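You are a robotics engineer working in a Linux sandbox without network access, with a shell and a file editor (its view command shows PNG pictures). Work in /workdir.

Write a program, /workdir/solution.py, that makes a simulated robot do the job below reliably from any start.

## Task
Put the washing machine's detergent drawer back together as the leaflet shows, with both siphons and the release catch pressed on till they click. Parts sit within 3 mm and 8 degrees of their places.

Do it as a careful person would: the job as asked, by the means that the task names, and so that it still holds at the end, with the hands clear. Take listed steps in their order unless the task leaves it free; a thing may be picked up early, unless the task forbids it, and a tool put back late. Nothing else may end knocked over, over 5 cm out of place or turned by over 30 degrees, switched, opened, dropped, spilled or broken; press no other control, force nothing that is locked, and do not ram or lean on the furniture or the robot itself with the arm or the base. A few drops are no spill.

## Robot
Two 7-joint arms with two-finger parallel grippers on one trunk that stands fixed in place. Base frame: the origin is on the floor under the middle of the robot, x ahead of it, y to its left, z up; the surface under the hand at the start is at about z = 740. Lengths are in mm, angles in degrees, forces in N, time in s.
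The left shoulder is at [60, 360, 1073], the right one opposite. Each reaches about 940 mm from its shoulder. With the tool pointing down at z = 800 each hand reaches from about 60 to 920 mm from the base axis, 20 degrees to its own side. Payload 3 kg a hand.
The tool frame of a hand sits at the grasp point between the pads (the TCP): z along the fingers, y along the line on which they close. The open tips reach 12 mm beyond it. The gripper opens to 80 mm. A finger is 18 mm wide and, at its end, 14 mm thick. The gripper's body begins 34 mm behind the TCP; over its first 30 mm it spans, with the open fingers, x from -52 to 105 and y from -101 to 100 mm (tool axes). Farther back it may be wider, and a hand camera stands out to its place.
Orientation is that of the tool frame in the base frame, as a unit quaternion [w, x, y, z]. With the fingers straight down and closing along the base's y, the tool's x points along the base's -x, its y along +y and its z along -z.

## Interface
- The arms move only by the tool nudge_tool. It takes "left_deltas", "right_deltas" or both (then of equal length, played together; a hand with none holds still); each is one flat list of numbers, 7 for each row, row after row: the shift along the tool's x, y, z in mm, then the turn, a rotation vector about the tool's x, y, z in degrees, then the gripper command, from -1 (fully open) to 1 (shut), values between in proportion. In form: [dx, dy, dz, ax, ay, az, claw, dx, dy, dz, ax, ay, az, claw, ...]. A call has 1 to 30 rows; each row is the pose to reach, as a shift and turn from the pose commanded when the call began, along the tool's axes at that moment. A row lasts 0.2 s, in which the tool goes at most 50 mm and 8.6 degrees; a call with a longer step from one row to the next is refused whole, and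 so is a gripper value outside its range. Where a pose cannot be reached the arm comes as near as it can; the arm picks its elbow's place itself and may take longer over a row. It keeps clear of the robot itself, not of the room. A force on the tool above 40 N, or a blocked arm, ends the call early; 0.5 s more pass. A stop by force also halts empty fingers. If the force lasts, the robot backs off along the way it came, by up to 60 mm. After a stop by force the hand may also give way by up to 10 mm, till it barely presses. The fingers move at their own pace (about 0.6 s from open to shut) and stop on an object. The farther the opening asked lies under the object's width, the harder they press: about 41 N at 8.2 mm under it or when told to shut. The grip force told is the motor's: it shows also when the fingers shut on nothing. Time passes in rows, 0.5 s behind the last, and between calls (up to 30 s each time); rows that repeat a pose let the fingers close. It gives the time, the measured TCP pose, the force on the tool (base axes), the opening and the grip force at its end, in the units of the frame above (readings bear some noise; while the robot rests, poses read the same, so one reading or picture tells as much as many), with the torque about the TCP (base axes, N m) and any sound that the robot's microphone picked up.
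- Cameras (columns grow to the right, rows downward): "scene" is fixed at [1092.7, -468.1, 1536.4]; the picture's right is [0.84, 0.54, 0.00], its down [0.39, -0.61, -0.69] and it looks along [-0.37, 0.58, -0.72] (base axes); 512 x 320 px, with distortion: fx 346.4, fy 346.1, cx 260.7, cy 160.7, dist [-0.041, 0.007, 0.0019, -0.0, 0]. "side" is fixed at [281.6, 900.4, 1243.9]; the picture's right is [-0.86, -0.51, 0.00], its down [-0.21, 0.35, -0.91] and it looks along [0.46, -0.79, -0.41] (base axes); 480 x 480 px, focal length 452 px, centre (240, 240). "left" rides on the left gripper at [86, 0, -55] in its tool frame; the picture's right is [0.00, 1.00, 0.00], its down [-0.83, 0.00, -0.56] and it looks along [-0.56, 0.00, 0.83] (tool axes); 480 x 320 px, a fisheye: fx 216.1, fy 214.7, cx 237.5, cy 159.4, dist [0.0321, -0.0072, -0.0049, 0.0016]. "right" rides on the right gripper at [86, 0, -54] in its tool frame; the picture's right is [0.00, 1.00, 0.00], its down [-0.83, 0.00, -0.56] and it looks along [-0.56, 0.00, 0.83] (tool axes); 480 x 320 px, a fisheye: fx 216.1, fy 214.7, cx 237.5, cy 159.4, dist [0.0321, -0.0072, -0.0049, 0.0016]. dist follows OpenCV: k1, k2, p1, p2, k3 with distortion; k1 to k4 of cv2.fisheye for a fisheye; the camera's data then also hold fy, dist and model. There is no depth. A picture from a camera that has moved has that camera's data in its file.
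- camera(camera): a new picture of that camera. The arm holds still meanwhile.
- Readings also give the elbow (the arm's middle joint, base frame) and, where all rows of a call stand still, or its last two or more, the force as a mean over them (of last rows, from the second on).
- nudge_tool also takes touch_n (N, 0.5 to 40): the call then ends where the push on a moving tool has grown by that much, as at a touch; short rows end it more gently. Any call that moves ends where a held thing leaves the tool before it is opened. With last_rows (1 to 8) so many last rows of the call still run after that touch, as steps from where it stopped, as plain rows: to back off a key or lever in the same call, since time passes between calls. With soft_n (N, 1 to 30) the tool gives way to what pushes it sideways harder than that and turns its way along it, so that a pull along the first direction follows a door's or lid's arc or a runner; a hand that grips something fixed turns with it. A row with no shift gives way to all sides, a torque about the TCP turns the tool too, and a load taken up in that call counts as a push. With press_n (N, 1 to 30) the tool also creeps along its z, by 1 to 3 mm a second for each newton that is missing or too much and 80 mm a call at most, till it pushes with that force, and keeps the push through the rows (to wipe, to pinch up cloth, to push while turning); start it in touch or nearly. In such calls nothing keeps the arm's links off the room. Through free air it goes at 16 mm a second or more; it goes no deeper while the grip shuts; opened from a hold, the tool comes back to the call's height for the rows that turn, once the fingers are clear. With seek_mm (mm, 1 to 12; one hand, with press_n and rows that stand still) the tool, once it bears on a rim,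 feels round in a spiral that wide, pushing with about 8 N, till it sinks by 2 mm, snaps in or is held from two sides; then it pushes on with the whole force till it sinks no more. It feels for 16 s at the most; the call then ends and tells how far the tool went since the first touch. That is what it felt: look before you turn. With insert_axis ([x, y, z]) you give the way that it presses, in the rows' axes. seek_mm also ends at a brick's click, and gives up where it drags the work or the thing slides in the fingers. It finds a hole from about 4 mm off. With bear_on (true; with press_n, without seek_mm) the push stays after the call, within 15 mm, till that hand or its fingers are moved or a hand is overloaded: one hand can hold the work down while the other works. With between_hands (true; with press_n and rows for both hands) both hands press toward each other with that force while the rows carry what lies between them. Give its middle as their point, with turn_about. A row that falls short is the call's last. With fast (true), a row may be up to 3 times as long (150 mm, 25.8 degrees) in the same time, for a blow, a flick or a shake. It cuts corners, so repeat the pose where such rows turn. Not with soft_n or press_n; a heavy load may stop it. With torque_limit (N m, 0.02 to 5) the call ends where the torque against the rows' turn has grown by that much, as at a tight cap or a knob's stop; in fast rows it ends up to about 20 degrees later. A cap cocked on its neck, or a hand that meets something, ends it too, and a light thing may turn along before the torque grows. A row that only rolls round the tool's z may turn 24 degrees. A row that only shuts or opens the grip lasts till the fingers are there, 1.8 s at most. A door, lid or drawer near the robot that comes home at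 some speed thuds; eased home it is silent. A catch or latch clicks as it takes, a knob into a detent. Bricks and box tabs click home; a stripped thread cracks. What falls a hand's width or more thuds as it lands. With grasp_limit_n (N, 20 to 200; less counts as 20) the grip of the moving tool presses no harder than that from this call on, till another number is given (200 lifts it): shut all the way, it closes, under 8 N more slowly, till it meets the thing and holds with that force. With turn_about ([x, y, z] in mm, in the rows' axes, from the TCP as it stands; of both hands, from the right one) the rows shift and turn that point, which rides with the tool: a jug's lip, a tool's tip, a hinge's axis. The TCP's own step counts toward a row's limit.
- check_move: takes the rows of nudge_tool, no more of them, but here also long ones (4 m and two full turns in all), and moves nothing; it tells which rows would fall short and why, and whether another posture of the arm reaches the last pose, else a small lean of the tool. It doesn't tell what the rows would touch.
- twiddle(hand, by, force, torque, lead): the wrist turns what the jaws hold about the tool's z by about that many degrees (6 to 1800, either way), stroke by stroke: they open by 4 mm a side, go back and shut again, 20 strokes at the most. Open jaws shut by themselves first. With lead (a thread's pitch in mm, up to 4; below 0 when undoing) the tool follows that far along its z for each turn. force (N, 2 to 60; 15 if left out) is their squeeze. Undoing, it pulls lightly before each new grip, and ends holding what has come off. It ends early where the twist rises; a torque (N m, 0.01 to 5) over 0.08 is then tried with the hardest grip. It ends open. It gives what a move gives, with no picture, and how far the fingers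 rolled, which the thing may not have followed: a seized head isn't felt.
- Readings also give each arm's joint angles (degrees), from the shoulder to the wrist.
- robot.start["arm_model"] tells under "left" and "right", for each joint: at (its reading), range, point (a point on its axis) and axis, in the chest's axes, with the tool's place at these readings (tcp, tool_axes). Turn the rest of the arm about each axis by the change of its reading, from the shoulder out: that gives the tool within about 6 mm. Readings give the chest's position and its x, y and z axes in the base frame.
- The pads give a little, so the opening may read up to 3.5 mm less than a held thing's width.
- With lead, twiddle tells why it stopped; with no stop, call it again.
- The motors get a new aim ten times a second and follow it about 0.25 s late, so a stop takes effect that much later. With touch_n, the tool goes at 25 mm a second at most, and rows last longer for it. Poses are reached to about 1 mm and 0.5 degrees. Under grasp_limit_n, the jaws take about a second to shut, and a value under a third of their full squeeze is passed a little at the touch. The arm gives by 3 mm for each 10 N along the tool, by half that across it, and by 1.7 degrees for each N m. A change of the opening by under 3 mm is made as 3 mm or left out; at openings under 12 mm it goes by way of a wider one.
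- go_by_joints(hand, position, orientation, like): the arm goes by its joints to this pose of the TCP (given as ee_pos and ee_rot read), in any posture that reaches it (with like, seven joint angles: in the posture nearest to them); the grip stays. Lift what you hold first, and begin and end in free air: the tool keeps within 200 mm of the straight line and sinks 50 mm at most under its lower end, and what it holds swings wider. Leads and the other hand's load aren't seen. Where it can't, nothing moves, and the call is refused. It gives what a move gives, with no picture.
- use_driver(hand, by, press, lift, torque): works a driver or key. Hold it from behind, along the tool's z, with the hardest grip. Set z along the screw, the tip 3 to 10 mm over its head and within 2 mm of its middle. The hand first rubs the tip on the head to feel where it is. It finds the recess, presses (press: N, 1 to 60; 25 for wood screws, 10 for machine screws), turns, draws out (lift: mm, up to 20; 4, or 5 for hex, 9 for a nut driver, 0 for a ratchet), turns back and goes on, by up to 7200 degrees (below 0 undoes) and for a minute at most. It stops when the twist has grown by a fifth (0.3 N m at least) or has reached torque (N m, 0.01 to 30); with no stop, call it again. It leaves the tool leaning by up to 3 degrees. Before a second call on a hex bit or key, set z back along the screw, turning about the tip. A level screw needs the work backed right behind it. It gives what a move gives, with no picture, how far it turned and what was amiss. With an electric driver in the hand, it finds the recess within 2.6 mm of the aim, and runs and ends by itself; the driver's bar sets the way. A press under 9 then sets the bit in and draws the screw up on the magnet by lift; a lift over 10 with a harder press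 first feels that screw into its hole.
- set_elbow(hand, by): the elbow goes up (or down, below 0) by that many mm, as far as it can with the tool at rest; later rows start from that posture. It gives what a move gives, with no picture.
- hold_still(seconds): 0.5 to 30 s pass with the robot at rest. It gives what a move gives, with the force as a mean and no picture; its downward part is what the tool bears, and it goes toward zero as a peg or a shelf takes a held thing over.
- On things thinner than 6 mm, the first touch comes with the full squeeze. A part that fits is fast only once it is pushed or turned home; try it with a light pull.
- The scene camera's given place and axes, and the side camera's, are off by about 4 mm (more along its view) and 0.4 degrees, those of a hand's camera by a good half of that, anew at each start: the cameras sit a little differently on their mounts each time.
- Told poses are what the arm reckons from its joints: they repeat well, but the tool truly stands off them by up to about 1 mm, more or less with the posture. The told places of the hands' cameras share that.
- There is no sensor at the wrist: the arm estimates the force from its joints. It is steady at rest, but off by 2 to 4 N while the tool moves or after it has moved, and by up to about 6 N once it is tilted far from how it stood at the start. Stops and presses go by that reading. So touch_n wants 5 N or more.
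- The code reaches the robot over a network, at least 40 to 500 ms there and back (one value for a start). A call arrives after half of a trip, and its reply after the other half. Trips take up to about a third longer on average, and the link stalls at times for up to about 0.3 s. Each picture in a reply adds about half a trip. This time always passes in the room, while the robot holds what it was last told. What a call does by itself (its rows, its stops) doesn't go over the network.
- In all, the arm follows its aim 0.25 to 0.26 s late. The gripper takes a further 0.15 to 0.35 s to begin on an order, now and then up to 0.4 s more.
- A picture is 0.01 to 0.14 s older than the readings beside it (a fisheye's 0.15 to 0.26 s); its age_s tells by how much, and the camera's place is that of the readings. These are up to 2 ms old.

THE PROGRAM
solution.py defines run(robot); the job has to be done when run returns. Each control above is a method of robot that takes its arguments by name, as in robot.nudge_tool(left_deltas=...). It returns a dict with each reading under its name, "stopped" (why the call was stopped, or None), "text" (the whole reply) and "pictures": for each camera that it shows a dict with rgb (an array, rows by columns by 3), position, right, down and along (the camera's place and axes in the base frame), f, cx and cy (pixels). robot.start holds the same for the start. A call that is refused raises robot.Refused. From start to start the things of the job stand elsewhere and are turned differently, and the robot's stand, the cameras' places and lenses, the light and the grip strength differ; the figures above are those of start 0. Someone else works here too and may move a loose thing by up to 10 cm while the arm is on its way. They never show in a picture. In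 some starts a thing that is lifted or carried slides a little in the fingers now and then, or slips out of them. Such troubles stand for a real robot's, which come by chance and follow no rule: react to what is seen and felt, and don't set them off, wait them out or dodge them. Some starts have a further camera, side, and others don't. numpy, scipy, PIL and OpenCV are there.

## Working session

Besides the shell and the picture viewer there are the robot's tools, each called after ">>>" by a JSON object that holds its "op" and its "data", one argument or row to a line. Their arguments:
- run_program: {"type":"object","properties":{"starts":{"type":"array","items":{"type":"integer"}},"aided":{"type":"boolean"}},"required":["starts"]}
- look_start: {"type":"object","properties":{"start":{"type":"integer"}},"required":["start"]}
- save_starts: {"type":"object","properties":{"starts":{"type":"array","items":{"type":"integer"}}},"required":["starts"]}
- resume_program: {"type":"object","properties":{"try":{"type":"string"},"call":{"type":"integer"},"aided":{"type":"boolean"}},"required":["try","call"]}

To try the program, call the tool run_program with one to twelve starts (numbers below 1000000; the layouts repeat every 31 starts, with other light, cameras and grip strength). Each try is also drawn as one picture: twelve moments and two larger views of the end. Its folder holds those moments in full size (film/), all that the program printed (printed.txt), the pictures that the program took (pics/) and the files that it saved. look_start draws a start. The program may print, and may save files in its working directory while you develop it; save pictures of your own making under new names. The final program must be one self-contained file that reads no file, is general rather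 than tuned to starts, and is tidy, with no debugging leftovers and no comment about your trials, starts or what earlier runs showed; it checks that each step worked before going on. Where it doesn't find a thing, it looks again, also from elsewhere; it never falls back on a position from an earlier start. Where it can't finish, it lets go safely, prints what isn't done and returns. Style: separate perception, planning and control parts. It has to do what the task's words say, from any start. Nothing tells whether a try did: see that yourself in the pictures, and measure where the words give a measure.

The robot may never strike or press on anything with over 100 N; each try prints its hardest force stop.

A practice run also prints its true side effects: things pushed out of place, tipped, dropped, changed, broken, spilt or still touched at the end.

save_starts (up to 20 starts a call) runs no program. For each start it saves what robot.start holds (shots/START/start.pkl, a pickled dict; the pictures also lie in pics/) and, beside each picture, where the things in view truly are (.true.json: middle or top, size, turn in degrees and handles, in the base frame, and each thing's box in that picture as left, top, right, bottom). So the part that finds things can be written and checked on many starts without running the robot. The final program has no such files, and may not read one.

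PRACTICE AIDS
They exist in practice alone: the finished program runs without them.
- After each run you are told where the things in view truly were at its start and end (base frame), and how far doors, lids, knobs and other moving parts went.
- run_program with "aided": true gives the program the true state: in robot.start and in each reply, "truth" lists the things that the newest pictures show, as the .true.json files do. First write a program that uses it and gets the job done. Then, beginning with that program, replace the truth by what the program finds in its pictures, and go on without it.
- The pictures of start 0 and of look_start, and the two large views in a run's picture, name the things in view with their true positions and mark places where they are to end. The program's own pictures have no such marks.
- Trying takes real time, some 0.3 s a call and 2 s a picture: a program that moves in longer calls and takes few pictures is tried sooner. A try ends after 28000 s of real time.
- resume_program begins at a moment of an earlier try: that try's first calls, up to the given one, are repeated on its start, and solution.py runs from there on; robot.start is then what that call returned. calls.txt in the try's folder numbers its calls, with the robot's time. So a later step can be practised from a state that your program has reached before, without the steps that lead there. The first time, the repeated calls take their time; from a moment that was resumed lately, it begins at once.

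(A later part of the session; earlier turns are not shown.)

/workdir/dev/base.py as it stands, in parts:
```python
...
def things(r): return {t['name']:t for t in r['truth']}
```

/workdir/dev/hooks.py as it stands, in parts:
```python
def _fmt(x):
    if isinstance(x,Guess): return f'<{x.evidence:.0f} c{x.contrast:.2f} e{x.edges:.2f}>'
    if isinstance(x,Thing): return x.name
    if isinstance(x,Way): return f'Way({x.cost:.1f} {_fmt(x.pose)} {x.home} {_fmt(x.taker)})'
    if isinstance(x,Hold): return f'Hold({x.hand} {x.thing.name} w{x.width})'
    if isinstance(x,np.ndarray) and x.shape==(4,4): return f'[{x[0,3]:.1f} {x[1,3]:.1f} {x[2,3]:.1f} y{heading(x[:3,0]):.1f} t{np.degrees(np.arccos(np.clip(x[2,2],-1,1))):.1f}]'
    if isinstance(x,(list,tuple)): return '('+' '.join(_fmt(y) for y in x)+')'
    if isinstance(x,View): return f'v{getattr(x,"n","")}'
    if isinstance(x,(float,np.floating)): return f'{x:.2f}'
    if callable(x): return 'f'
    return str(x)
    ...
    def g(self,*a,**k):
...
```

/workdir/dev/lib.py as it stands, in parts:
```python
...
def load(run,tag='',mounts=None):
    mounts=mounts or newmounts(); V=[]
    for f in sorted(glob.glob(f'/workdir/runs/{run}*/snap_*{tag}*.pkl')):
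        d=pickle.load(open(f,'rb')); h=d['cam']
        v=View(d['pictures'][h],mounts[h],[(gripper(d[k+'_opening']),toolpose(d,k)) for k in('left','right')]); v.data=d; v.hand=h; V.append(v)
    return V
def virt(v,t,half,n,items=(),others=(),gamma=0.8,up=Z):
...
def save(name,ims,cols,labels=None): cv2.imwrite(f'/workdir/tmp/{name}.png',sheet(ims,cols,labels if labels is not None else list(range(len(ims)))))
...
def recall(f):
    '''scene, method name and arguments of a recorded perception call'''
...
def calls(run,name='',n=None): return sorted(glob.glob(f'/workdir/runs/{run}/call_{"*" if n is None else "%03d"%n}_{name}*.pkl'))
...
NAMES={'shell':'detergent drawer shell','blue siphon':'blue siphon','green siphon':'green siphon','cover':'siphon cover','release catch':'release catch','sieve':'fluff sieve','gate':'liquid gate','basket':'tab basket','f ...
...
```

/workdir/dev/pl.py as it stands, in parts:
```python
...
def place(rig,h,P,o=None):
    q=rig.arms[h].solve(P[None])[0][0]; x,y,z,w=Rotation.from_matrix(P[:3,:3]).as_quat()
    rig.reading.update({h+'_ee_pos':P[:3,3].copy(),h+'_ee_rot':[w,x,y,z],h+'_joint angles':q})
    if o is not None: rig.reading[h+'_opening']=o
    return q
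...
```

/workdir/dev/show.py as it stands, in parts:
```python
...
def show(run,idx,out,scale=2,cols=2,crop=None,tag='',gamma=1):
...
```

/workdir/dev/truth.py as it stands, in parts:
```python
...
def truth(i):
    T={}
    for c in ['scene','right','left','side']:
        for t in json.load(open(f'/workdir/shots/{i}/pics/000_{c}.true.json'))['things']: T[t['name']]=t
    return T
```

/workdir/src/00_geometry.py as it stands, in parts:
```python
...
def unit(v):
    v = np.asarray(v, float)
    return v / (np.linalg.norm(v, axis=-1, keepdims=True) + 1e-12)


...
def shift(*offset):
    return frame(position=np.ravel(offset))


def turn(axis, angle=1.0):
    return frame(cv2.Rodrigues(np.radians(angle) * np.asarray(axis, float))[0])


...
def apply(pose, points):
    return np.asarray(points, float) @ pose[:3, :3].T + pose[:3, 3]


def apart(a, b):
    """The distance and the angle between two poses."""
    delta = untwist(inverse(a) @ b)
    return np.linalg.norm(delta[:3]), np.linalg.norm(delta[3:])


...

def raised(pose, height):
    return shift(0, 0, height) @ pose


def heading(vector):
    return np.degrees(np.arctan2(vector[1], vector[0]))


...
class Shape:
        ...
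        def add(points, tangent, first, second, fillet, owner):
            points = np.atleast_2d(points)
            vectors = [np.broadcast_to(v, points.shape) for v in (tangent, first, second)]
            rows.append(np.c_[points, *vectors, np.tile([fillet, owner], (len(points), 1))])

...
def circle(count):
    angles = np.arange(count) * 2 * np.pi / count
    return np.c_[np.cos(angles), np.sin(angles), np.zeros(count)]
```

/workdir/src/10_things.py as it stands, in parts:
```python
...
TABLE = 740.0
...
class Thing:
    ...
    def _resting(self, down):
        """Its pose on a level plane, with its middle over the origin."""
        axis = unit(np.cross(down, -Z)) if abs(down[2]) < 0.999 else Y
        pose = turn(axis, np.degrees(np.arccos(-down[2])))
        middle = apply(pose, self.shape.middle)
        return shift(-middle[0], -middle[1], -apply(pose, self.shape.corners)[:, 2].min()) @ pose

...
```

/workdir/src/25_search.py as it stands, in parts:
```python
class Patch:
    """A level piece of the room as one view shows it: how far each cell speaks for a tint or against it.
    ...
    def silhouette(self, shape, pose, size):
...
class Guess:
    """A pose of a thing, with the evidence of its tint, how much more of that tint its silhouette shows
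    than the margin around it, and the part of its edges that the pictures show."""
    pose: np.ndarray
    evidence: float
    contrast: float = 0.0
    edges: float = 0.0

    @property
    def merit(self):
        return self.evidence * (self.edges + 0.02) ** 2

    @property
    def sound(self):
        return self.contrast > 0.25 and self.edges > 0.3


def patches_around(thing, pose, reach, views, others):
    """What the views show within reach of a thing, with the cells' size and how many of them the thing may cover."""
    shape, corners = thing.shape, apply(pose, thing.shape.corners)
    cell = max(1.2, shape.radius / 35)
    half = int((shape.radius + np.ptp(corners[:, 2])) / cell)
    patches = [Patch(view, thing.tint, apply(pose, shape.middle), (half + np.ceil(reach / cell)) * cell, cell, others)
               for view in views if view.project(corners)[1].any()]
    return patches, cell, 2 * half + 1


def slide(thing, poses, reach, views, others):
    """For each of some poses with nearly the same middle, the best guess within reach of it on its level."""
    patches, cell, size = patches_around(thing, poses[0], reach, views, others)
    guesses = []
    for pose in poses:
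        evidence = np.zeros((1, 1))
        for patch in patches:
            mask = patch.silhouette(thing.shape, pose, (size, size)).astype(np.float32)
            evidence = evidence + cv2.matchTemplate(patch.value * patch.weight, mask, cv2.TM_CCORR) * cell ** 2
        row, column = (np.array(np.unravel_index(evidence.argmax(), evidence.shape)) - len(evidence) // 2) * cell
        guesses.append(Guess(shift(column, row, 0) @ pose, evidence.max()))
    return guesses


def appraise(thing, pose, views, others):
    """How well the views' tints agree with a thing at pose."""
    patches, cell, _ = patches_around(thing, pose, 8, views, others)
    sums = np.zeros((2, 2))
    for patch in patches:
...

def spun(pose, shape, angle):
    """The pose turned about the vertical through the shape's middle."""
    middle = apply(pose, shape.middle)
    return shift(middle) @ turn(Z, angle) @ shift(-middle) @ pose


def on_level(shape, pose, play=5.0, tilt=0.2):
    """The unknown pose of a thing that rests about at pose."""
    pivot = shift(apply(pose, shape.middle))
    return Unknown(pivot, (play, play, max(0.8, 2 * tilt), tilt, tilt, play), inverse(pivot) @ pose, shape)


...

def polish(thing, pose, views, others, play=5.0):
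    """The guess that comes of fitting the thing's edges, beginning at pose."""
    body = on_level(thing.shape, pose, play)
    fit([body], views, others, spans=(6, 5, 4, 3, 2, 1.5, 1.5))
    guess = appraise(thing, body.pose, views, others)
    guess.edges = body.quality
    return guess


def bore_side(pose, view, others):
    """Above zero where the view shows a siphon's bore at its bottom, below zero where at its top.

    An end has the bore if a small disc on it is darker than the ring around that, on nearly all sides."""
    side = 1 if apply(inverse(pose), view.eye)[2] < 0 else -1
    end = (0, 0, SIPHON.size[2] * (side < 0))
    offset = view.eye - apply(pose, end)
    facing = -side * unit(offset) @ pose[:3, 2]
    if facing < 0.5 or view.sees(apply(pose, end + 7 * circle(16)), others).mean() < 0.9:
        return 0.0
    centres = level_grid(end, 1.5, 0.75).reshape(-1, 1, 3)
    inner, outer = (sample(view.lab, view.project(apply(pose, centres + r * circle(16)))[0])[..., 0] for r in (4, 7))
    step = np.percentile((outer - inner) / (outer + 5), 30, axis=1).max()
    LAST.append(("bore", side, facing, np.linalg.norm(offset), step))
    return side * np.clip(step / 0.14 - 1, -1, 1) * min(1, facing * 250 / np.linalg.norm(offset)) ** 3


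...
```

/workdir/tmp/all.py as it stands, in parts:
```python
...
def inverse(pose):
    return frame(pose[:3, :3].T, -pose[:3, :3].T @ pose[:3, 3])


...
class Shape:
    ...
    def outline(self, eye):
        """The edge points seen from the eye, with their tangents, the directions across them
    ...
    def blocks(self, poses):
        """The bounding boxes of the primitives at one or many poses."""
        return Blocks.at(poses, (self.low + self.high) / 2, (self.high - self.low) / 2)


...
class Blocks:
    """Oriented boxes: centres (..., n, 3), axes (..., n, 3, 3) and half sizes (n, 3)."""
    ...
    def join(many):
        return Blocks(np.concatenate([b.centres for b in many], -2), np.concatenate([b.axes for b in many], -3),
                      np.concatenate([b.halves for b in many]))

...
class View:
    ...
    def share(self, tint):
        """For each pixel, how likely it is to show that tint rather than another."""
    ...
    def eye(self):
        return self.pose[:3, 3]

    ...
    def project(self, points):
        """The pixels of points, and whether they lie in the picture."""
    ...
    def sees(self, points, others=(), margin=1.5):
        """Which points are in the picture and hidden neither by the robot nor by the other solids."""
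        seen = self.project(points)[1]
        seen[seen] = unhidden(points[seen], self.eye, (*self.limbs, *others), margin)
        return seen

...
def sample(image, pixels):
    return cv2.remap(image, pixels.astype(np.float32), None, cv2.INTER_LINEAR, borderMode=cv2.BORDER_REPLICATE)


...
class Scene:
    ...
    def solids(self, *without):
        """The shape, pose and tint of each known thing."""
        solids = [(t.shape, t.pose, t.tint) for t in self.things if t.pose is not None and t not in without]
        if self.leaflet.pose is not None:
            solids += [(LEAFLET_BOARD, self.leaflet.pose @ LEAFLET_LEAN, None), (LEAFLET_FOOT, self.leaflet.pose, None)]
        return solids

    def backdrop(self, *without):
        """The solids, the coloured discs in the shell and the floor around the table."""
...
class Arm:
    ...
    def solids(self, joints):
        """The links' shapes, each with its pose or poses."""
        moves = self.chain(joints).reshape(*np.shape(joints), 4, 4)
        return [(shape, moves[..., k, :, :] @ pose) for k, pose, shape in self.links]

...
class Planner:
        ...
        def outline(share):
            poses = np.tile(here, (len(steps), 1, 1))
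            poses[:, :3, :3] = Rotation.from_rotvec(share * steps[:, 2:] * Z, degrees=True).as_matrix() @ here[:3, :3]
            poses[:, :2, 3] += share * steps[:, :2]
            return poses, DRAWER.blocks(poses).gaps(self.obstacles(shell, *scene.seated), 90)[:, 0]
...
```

```bash
cd /workdir && python - <<'EOF'
import re
p='src/25_search.py'; s=open(p).read()
s=s.replace('''def patches_around(thing, pose, reach, views, others):
    """What the views show within reach of a thing, with the cells' size and how many of them the thing may cover."""
    shape, corners = thing.shape, apply(pose, thing.shape.corners)
    cell = max(1.2, shape.radius / 35)
    half = int((shape.radius + np.ptp(corners[:, 2])) / cell)
    patches = [Patch(view, thing.tint, apply(pose, shape.middle), (half + np.ceil(reach / cell)) * cell, cell, others)
               for view in views if view.project(corners)[1].any()]
    return patches, cell, 2 * half + 1


def slide(thing, poses, reach, views, others):
    """For each of some poses with nearly the same middle, the best guess within reach of it on its level."""
    patches, cell, size = patches_around(thing, poses[0], reach, views, others)
    guesses = []
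    for pose in poses:
        evidence = np.zeros((1, 1))
        for patch in patches:
            mask = patch.silhouette(thing.shape, pose, (size, size)).astype(np.float32)
            evidence = evidence + cv2.matchTemplate(patch.value * patch.weight, mask, cv2.TM_CCORR) * cell ** 2
        row, column = (np.array(np.unravel_index(evidence.argmax(), evidence.shape)) - len(evidence) // 2) * cell
        guesses.append(Guess(shift(column, row, 0) @ pose, evidence.max()))
    return guesses


def appraise(thing, pose, views, others):
    """How well the views' tints agree with a thing at pose."""
    patches, cell, _ = patches_around(thing, pose, 8, views, others)
''','''def patches_around(thing, poses, reach, views, others, grain=1.0):
    """What the views show within reach of a thing, with the cells' size and how many of them the thing may cover."""
    shape, corners = thing.shape, np.vstack([apply(pose, thing.shape.corners) for pose in poses])
    cell = grain * max(1.2, shape.radius / 35)
    half = int((shape.radius + np.ptp(corners[:, 2])) / cell)
    patches = [Patch(view, thing.tint, apply(poses[0], shape.middle), (half + np.ceil(reach / cell)) * cell, cell, others)
               for view in views if view.project(corners)[1].any()]
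    return patches, cell, 2 * half + 1


def slide(thing, poses, reach, views, others, rises=(0,), grain=1.0):
    """For each of some poses with nearly the same middle, the best guess within reach of it and at one of the rises over it."""
    patches, cell, size = patches_around(thing, poses, reach, views, others, grain)
    parallaxes = [[np.round((patch.eye - patch.centre)[1::-1] / (patch.eye[2] - patch.centre[2] - rise) * rise / cell).astype(int)
                   for patch in patches] for rise in rises]
    guesses = []
    for pose in poses:
        masks = [patch.silhouette(thing.shape, pose, (size, size)).astype(np.float32) for patch in patches]
        maps = [cv2.matchTemplate(patch.value * patch.weight, mask, cv2.TM_CCORR) for patch, mask in zip(patches, masks)]
        evidence = np.array([sum((np.roll(*pair, (0, 1)) for pair in zip(maps, row)), np.zeros((1, 1))) for row in parallaxes])
        level, *cells = np.unravel_index(evidence.argmax(), evidence.shape)
        row, column = (np.array(cells) - evidence.shape[1] // 2) * cell
        guesses.append(Guess(shift(column, row, rises[level]) @ pose, evidence.max() * cell ** 2))
    return guesses


def appraise(thing, pose, views, others):
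    """How well the views' tints agree with a thing at pose."""
    patches, cell, _ = patches_around(thing, [pose], 8, views, others)
''')
s=s.replace('''def spun(pose, shape, angle):
    """The pose turned about the vertical through the shape's middle."""
    middle = apply(pose, shape.middle)
    return shift(middle) @ turn(Z, angle) @ shift(-middle) @ pose
''','''def spun(pose, shape, angle, axis=Z):
    """The pose turned about an axis through the shape's middle."""
    middle = apply(pose, shape.middle)
    return shift(middle) @ turn(axis, angle) @ shift(-middle) @ pose
''')
s=s.replace('''def polish(thing, pose, views, others, play=5.0):
    """The guess that comes of fitting the thing's edges, beginning at pose."""
    body = on_level(thing.shape, pose, play)
''','''def polish(thing, pose, views, others, play=5.0, tilt=0.2):
    """The guess that comes of fitting the thing's edges, beginning at pose."""
    body = on_level(thing.shape, pose, play, tilt)
''')
s=s.replace('''    inner, outer = (sample(view.lab, view.project(apply(pose, centres + r * circle(16)))[0])[..., 0] for r in (4, 7))
    step = np.percentile((outer - inner) / (outer + 5), 30, axis=1).max()
''','''    rings = np.array([sample(view.lab, view.project(apply(pose, centres + r * circle(16)))[0])[..., 0] for r in (3.5, 6, 7.5)])
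    inner, outer = np.diff(rings, axis=0) / (rings[1:] + 5)
    step = np.percentile(inner - 0.6 * np.maximum(outer, 0), 30, axis=1).max()
''').replace("step / 0.14 - 1","step / 0.06 - 1").replace("An end has the bore if a small disc on it is darker than the ring around that, on nearly all sides.","An end has the bore if it gets lighter outward, on nearly all sides, at the bore's radius rather than at its rim.")
s+='''

def search_askew(thing, place, views, others):
    """Guesses for a thing near place that may lie in any way, on or against other things."""
    shape, downs = thing.shape, sphere(100)
    tilts = [tipping(down) @ shift(-shape.middle) for down in downs[heading(downs.T) % 360 < 360 / thing.fold]]
    poses = [shift(*place[:2], TABLE + 26) @ turn(Z, angle) @ tilt for tilt in tilts for angle in range(0, 360, 15)]
    found = slide(thing, poses, shape.radius + 10, views, others, rises=range(-20, 33, 4), grain=2)
    starts, guesses = [], []
    for guess in sorted(found, key=lambda guess: -guess.evidence):
        if len(starts) < 14 and not any(apart(guess.pose @ twin, start)[1] < 28 for start in starts for twin in thing.twins):
            starts.append(guess.pose)
    for pose in starts:
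        for angle in (9, 5):
            poses = [pose, *(spun(pose, shape, angle, axis) for axis in sphere(16))]
            pose = max(slide(thing, poses, 8, views, others, rises=(0, -2, 2, -4, 4)), key=lambda guess: guess.evidence).pose
        guesses.append(polish(thing, pose, views, others, tilt=3))
    return guesses
'''
open(p,'w').write(s)
p='src/00_geometry.py'; s=open(p).read()
s=s.replace('''def raised(pose, height):''','''def tipping(down):
    """The turn after which that direction points down."""
    return turn(unit(np.cross(down, -Z)) if abs(down[2]) < 0.999 else Y, np.degrees(np.arccos(-down[2])))


def raised(pose, height):''')
s=s.replace('''np.zeros(count)]
''','''np.zeros(count)]


def sphere(count):
    """Directions that are spread evenly."""
    heights, angles = (2 * np.arange(count) + 1) / count - 1, np.arange(count) * np.pi * (3 - np.sqrt(5))
    return np.c_[np.sqrt(1 - heights ** 2)[:, None] * np.c_[np.cos(angles), np.sin(angles)], heights]
''')
open(p,'w').write(s)
p='src/10_things.py'; s=open(p).read()
s=s.replace('''        axis = unit(np.cross(down, -Z)) if abs(down[2]) < 0.999 else Y
        pose = turn(axis, np.degrees(np.arccos(-down[2])))
''','''        pose = tipping(down)
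''')
open(p,'w').write(s)
EOF
cat > dev/t39.py <<'EOF'
exec(open('/workdir/dev/lib.py').read())
import time
def tilt(P): return np.degrees(np.arccos(np.clip(P[2,2],-1,1)))
seen=set(); ims=[]; labs=[]
for run in sys.argv[1:]:
    for f in calls(run,'locate'):
        c=pickle.load(open(f,'rb'))
        if len(c['args'])<4: continue
        sc,name,(th,V,centre,reach)=recall(f); T=V[-1].truth.get(NAMES[th.name]) or V[0].truth.get(NAMES[th.name])
        if not T or (run,th.name,tuple(T['centre'])) in seen: continue
        seen.add((run,th.name,tuple(T['centre'])))
        rests=[(tilt(r),apply(r,th.shape.middle)[2]+TABLE) for r in th.rests]
        if any(abs(a-T['tilt'])<4 and abs(z-T['centre'][2])<2 for a,z in rests): continue
        t=time.time(); others=sc.backdrop(th); G=search_askew(th,np.array(T['centre'])+(5,-5,0),V,others); G.sort(key=lambda g:-g.merit)
        print(run[4:],th.name,T['centre'],T['tilt'],'|',*[f'e{g.edges:.2f} c{g.contrast:.2f} {g.evidence:.0f} t{tilt(g.pose):.0f} d{np.linalg.norm(apply(g.pose,th.shape.middle)-T["centre"]):.1f};' for g in G[:2]],f'{time.time()-t:.0f}s',flush=True)
        ims+=[virt(v,T['centre'],max(50,th.shape.radius*1.3),190,[(th.shape,G[0].pose)],sc.solids(th)) for v in V]; labs+=[f'{run[-2:]} {th.name[:6]}','']
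save('a',ims,8,labs)
EOF
python dev/t39.py 014_start73 016_start7{4,5,6,7,8,9} 016_start8{0,1,2,3,4,5}
```

```text
start73 sieve [763.0, -270.0, 759.0] 69 | e0.44 c0.82 1504 t103 d3.2; e0.43 c0.83 1513 t72 d2.4; 5s
start74 gate [722.0, -104.0, 774.0] 6 | e0.50 c0.93 1145 t7 d2.1; e0.31 c0.93 1107 t145 d1.8; 6s
start75 release catch [499.0, -20.0, 757.0] 90 | e0.39 c0.91 319 t15 d4.0; e0.36 c0.91 319 t17 d5.5; 4s
start75 sieve [852.0, -67.0, 758.0] 102 | e0.44 c0.90 1263 t97 d7.1; e0.36 c0.89 1258 t100 d1.4; 5s
start76 sieve [790.0, -254.0, 775.0] 1 | e0.54 c0.59 369 t4 d1.5; e0.26 c0.56 373 t161 d3.8; 6s
start76 gate [784.0, -181.0, 774.0] 6 | e0.60 c0.89 544 t17 d5.4; e0.38 c0.90 536 t125 d3.5; 6s
start77 sieve [790.0, -273.0, 775.0] 2 | e0.38 c0.80 603 t6 d4.2; e0.33 c0.75 561 t131 d4.0; 6s
start77 gate [562.0, 14.0, 794.0] 61 | e0.27 c0.92 1012 t66 d2.4; e0.22 c0.88 1001 t81 d5.8; 6s
start79 sieve [785.0, -384.0, 775.0] 2 | e0.52 c0.77 442 t3 d2.0; e0.35 c0.71 408 t175 d6.1; 6s
start79 gate [728.0, -332.0, 762.0] 90 | e0.62 c0.89 1150 t90 d2.1; e0.40 c0.90 1137 t90 d1.9; 6s
start80 sieve [650.0, -273.0, 775.0] 2 | e0.48 c0.62 324 t2 d1.3; e0.30 c0.64 339 t122 d1.6; 6s
start80 gate [603.0, -45.0, 764.0] 46 | e0.54 c0.95 1598 t46 d1.4; e0.43 c0.93 1602 t127 d3.4; 5s
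start80 basket [572.0, 66.0, 789.0] 66 | e0.59 c0.35 3490 t117 d20.1; e0.55 c0.93 3679 t65 d1.4; 7s
start80 basket [568.0, 66.0, 789.0] 65 | e0.57 c0.95 3425 t65 d1.2; e0.54 c0.16 3229 t118 d19.2; 7s
start80 gate [586.0, -44.0, 764.0] 46 | e0.51 c0.66 1389 t48 d1.8; e0.41 c0.89 1467 t120 d1.8; 5s
start81 sieve [711.0, -261.0, 760.0] 106 | e0.53 c0.85 1496 t104 d0.7; e0.53 c0.84 1496 t103 d0.8; 5s
start81 gate [708.0, -207.0, 774.0] 6 | e0.41 c0.82 858 t8 d1.8; e0.32 c0.84 858 t35 d6.8; 5s
start82 blue siphon [4.0, 399.0, 9.0] 90 | e0.10 c0.00 -0 t36 d742.0; e0.12 c0.00 -1 t51 d734.4; 1s
start82 gate [712.0, -270.0, 747.0] 91 | e0.64 c0.95 2042 t90 d1.4; e0.62 c0.95 2045 t92 d1.6; 5s
start83 release catch [656.0, -396.0, 752.0] 67 | e0.48 c0.81 585 t69 d2.1; e0.45 c0.81 590 t73 d2.1; 4s
start84 release catch [474.0, -119.0, 781.0] 5 | e0.60 c0.92 806 t2 d1.5; e0.54 c0.92 807 t16 d1.9; 4s
start84 sieve [800.0, -313.0, 774.0] 6 | e0.24 c0.20 581 t127 d34.9; e0.24 c0.25 553 t78 d37.7; 5s
start84 gate [804.0, -237.0, 774.0] 6 | e0.39 c0.82 412 t10 d2.3; e0.36 c0.88 415 t106 d7.0; 6s
start85 release catch [542.0, -446.0, 753.0] 90 | e0.35 c0.70 427 t123 d0.8; e0.34 c0.74 458 t56 d10.9; 4s
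start85 sieve [490.0, 39.0, 760.0] 90 | e0.30 c0.25 9 t86 d45.7; e0.26 c0.27 9 t38 d35.1; 6s
start85 gate [786.0, -196.0, 774.0] 6 | e0.54 c0.88 546 t7 d0.9; e0.36 c0.86 534 t121 d3.6; 6s
start85 gate [510.0, 47.0, 796.0] 40 | e0.32 c0.96 1955 t77 d3.0; e0.30 c0.92 1938 t100 d4.3; 5s
```

View /workdir/tmp/a.png

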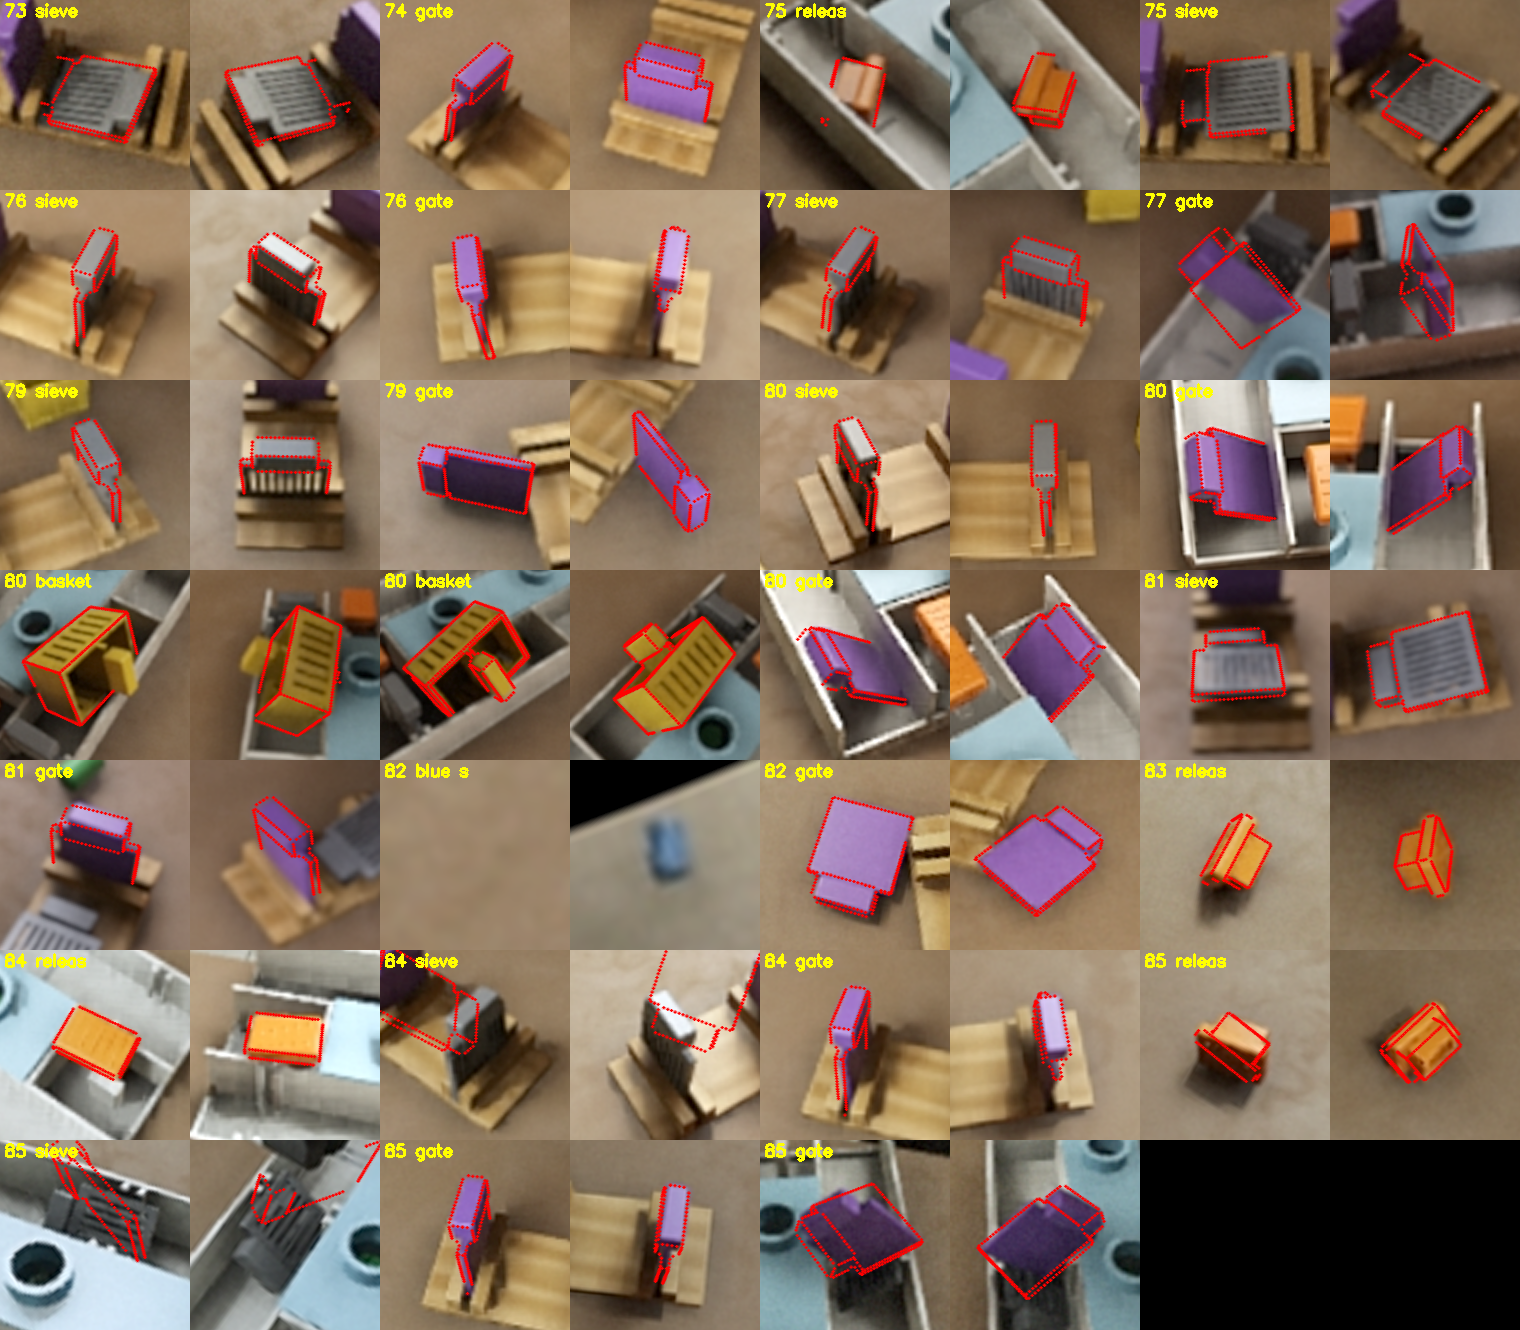

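```bash
cd /workdir && python - <<'EOF'
p='src/25_search.py'; s=open(p).read()
s=s.replace('''    """A pose of a thing, with the evidence of its tint, how much more of that tint its silhouette shows
    than the margin around it, and the part of its edges that the pictures show."""
    pose: np.ndarray
    evidence: float
    contrast: float = 0.0
    edges: float = 0.0

    @property
    def merit(self):
        return self.evidence * (self.edges + 0.02) ** 2
''','''    """A pose of a thing, with the evidence of its tint, how much more of that tint its silhouette shows than the
    margin around it, the part of its edges that the pictures show, and the part that has its tint on the inside."""
    pose: np.ndarray
    evidence: float
    contrast: float = 0.0
    edges: float = 0.0
    skin: float = 0.0

    @property
    def merit(self):
        return self.evidence * (self.edges * self.skin + 0.02) ** 2
''')
s=s.replace('''    guess.edges = body.quality
    return guess
''','''    shares = []
    for view in views:
        points, _, across, contour, _ = thing.shape.outline(apply(inverse(body.pose), view.eye))
        points = apply(body.pose, points - 1.5 * across * contour[:, None])
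        shares += list(sample(view.share(thing.tint), view.project(points[None])[0])[0][view.sees(points, others)])
    guess.edges, guess.skin = body.quality, np.mean(shares or 0) / 255
    return guess
''')
s+='''

def overlap(thing, pose, solids):
    """How deep a thing at pose would stick in the table or in other solids."""
    fixed = Blocks.join([shape.blocks(place) for shape, place, *_ in solids])
    gaps = thing.shape.blocks(pose @ np.array(thing.twins)).gaps(fixed, 2).min(1)
    return max(0, -gaps.max(), TABLE - apply(pose, thing.shape.corners)[:, 2].min())
'''
open(p,'w').write(s)
p='dev/t39.py'; s=open(p).read()
s=s.replace("G.sort(key=lambda g:-g.merit)","G.sort(key=lambda g:-g.merit/(1+(overlap(th,g.pose,sc.solids(th))/4)**2))").replace("c{g.contrast:.2f}","c{g.contrast:.2f} s{g.skin:.2f} o{overlap(th,g.pose,sc.solids(th)):.1f}")
open(p,'w').write(s)
EOF
sed -i "s/e{x.edges:.2f}>/e{x.edges:.2f} s{x.skin:.2f}>/" dev/dbg.py
python dev/t39.py 014_start73 016_start7{5,7} 016_start8{0,4,5}
```

```text
start73 sieve [763.0, -270.0, 759.0] 69 | e0.39 c0.83 s0.81 o3.4 1507 t65 d2.9; e0.34 c0.84 s0.70 o2.0 1507 t67 d2.2; 5s
start75 release catch [499.0, -20.0, 757.0] 90 | e0.36 c0.91 s0.41 o7.0 319 t17 d5.5; e0.35 c0.91 s0.33 o5.9 320 t13 d3.6; 4s
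start75 sieve [852.0, -67.0, 758.0] 102 | e0.32 c0.85 s0.49 o0.2 1233 t78 d5.5; e0.44 c0.90 s0.64 o7.7 1263 t97 d7.1; 5s
start77 sieve [790.0, -273.0, 775.0] 2 | e0.38 c0.80 s0.52 o6.1 603 t6 d4.2; e0.23 c0.82 s0.41 o0.7 604 t30 d10.7; 6s
start77 gate [562.0, 14.0, 794.0] 61 | e0.27 c0.92 s0.38 o0.0 1012 t66 d2.4; e0.22 c0.88 s0.42 o1.6 1001 t81 d5.8; 6s
start80 sieve [650.0, -273.0, 775.0] 2 | e0.48 c0.62 s0.43 o0.4 324 t2 d1.3; e0.21 c0.54 s0.44 o0.0 343 t162 d27.9; 6s
start80 gate [603.0, -45.0, 764.0] 46 | e0.54 c0.95 s0.94 o0.7 1598 t46 d1.4; e0.43 c0.93 s0.67 o2.4 1602 t127 d3.4; 5s
start80 basket [572.0, 66.0, 789.0] 66 | e0.55 c0.93 s0.68 o0.1 3679 t65 d1.4; e0.52 c0.94 s0.68 o0.0 3682 t66 d1.0; 7s
start80 basket [568.0, 66.0, 789.0] 65 | e0.57 c0.95 s0.70 o1.4 3425 t65 d1.2; e0.35 c0.95 s0.70 o2.5 3434 t57 d1.3; 7s
start80 gate [586.0, -44.0, 764.0] 46 | e0.51 c0.66 s0.88 o1.5 1389 t48 d1.8; e0.36 c0.73 s0.71 o4.3 1417 t57 d3.0; 5s
start84 release catch [474.0, -119.0, 781.0] 5 | e0.60 c0.92 s0.60 o0.2 806 t2 d1.5; e0.42 c0.93 s0.60 o1.7 800 t19 d2.3; 4s
start84 sieve [800.0, -313.0, 774.0] 6 | e0.24 c0.25 s0.37 o0.0 553 t78 d37.7; e0.22 c0.19 s0.34 o0.0 590 t123 d39.3; 5s
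start84 gate [804.0, -237.0, 774.0] 6 | e0.39 c0.82 s0.70 o3.9 412 t10 d2.3; e0.30 c0.79 s0.38 o3.1 380 t75 d6.9; 5s
start85 release catch [542.0, -446.0, 753.0] 90 | e0.30 c0.72 s0.70 o2.5 445 t49 d5.2; e0.34 c0.64 s0.71 o5.0 388 t123 d2.9; 4s
start85 sieve [490.0, 39.0, 760.0] 90 | e0.30 c0.25 s0.90 o1.2 9 t86 d45.7; e0.26 c0.27 s0.88 o4.0 9 t38 d35.1; 6s
start85 gate [786.0, -196.0, 774.0] 6 | e0.54 c0.88 s0.74 o0.3 546 t7 d0.9; e0.34 c0.88 s0.53 o4.2 523 t116 d7.4; 5s
start85 gate [510.0, 47.0, 796.0] 40 | e0.32 c0.96 s0.58 o0.0 1955 t77 d3.0; e0.30 c0.92 s0.54 o0.0 1938 t100 d4.3; 5s
```

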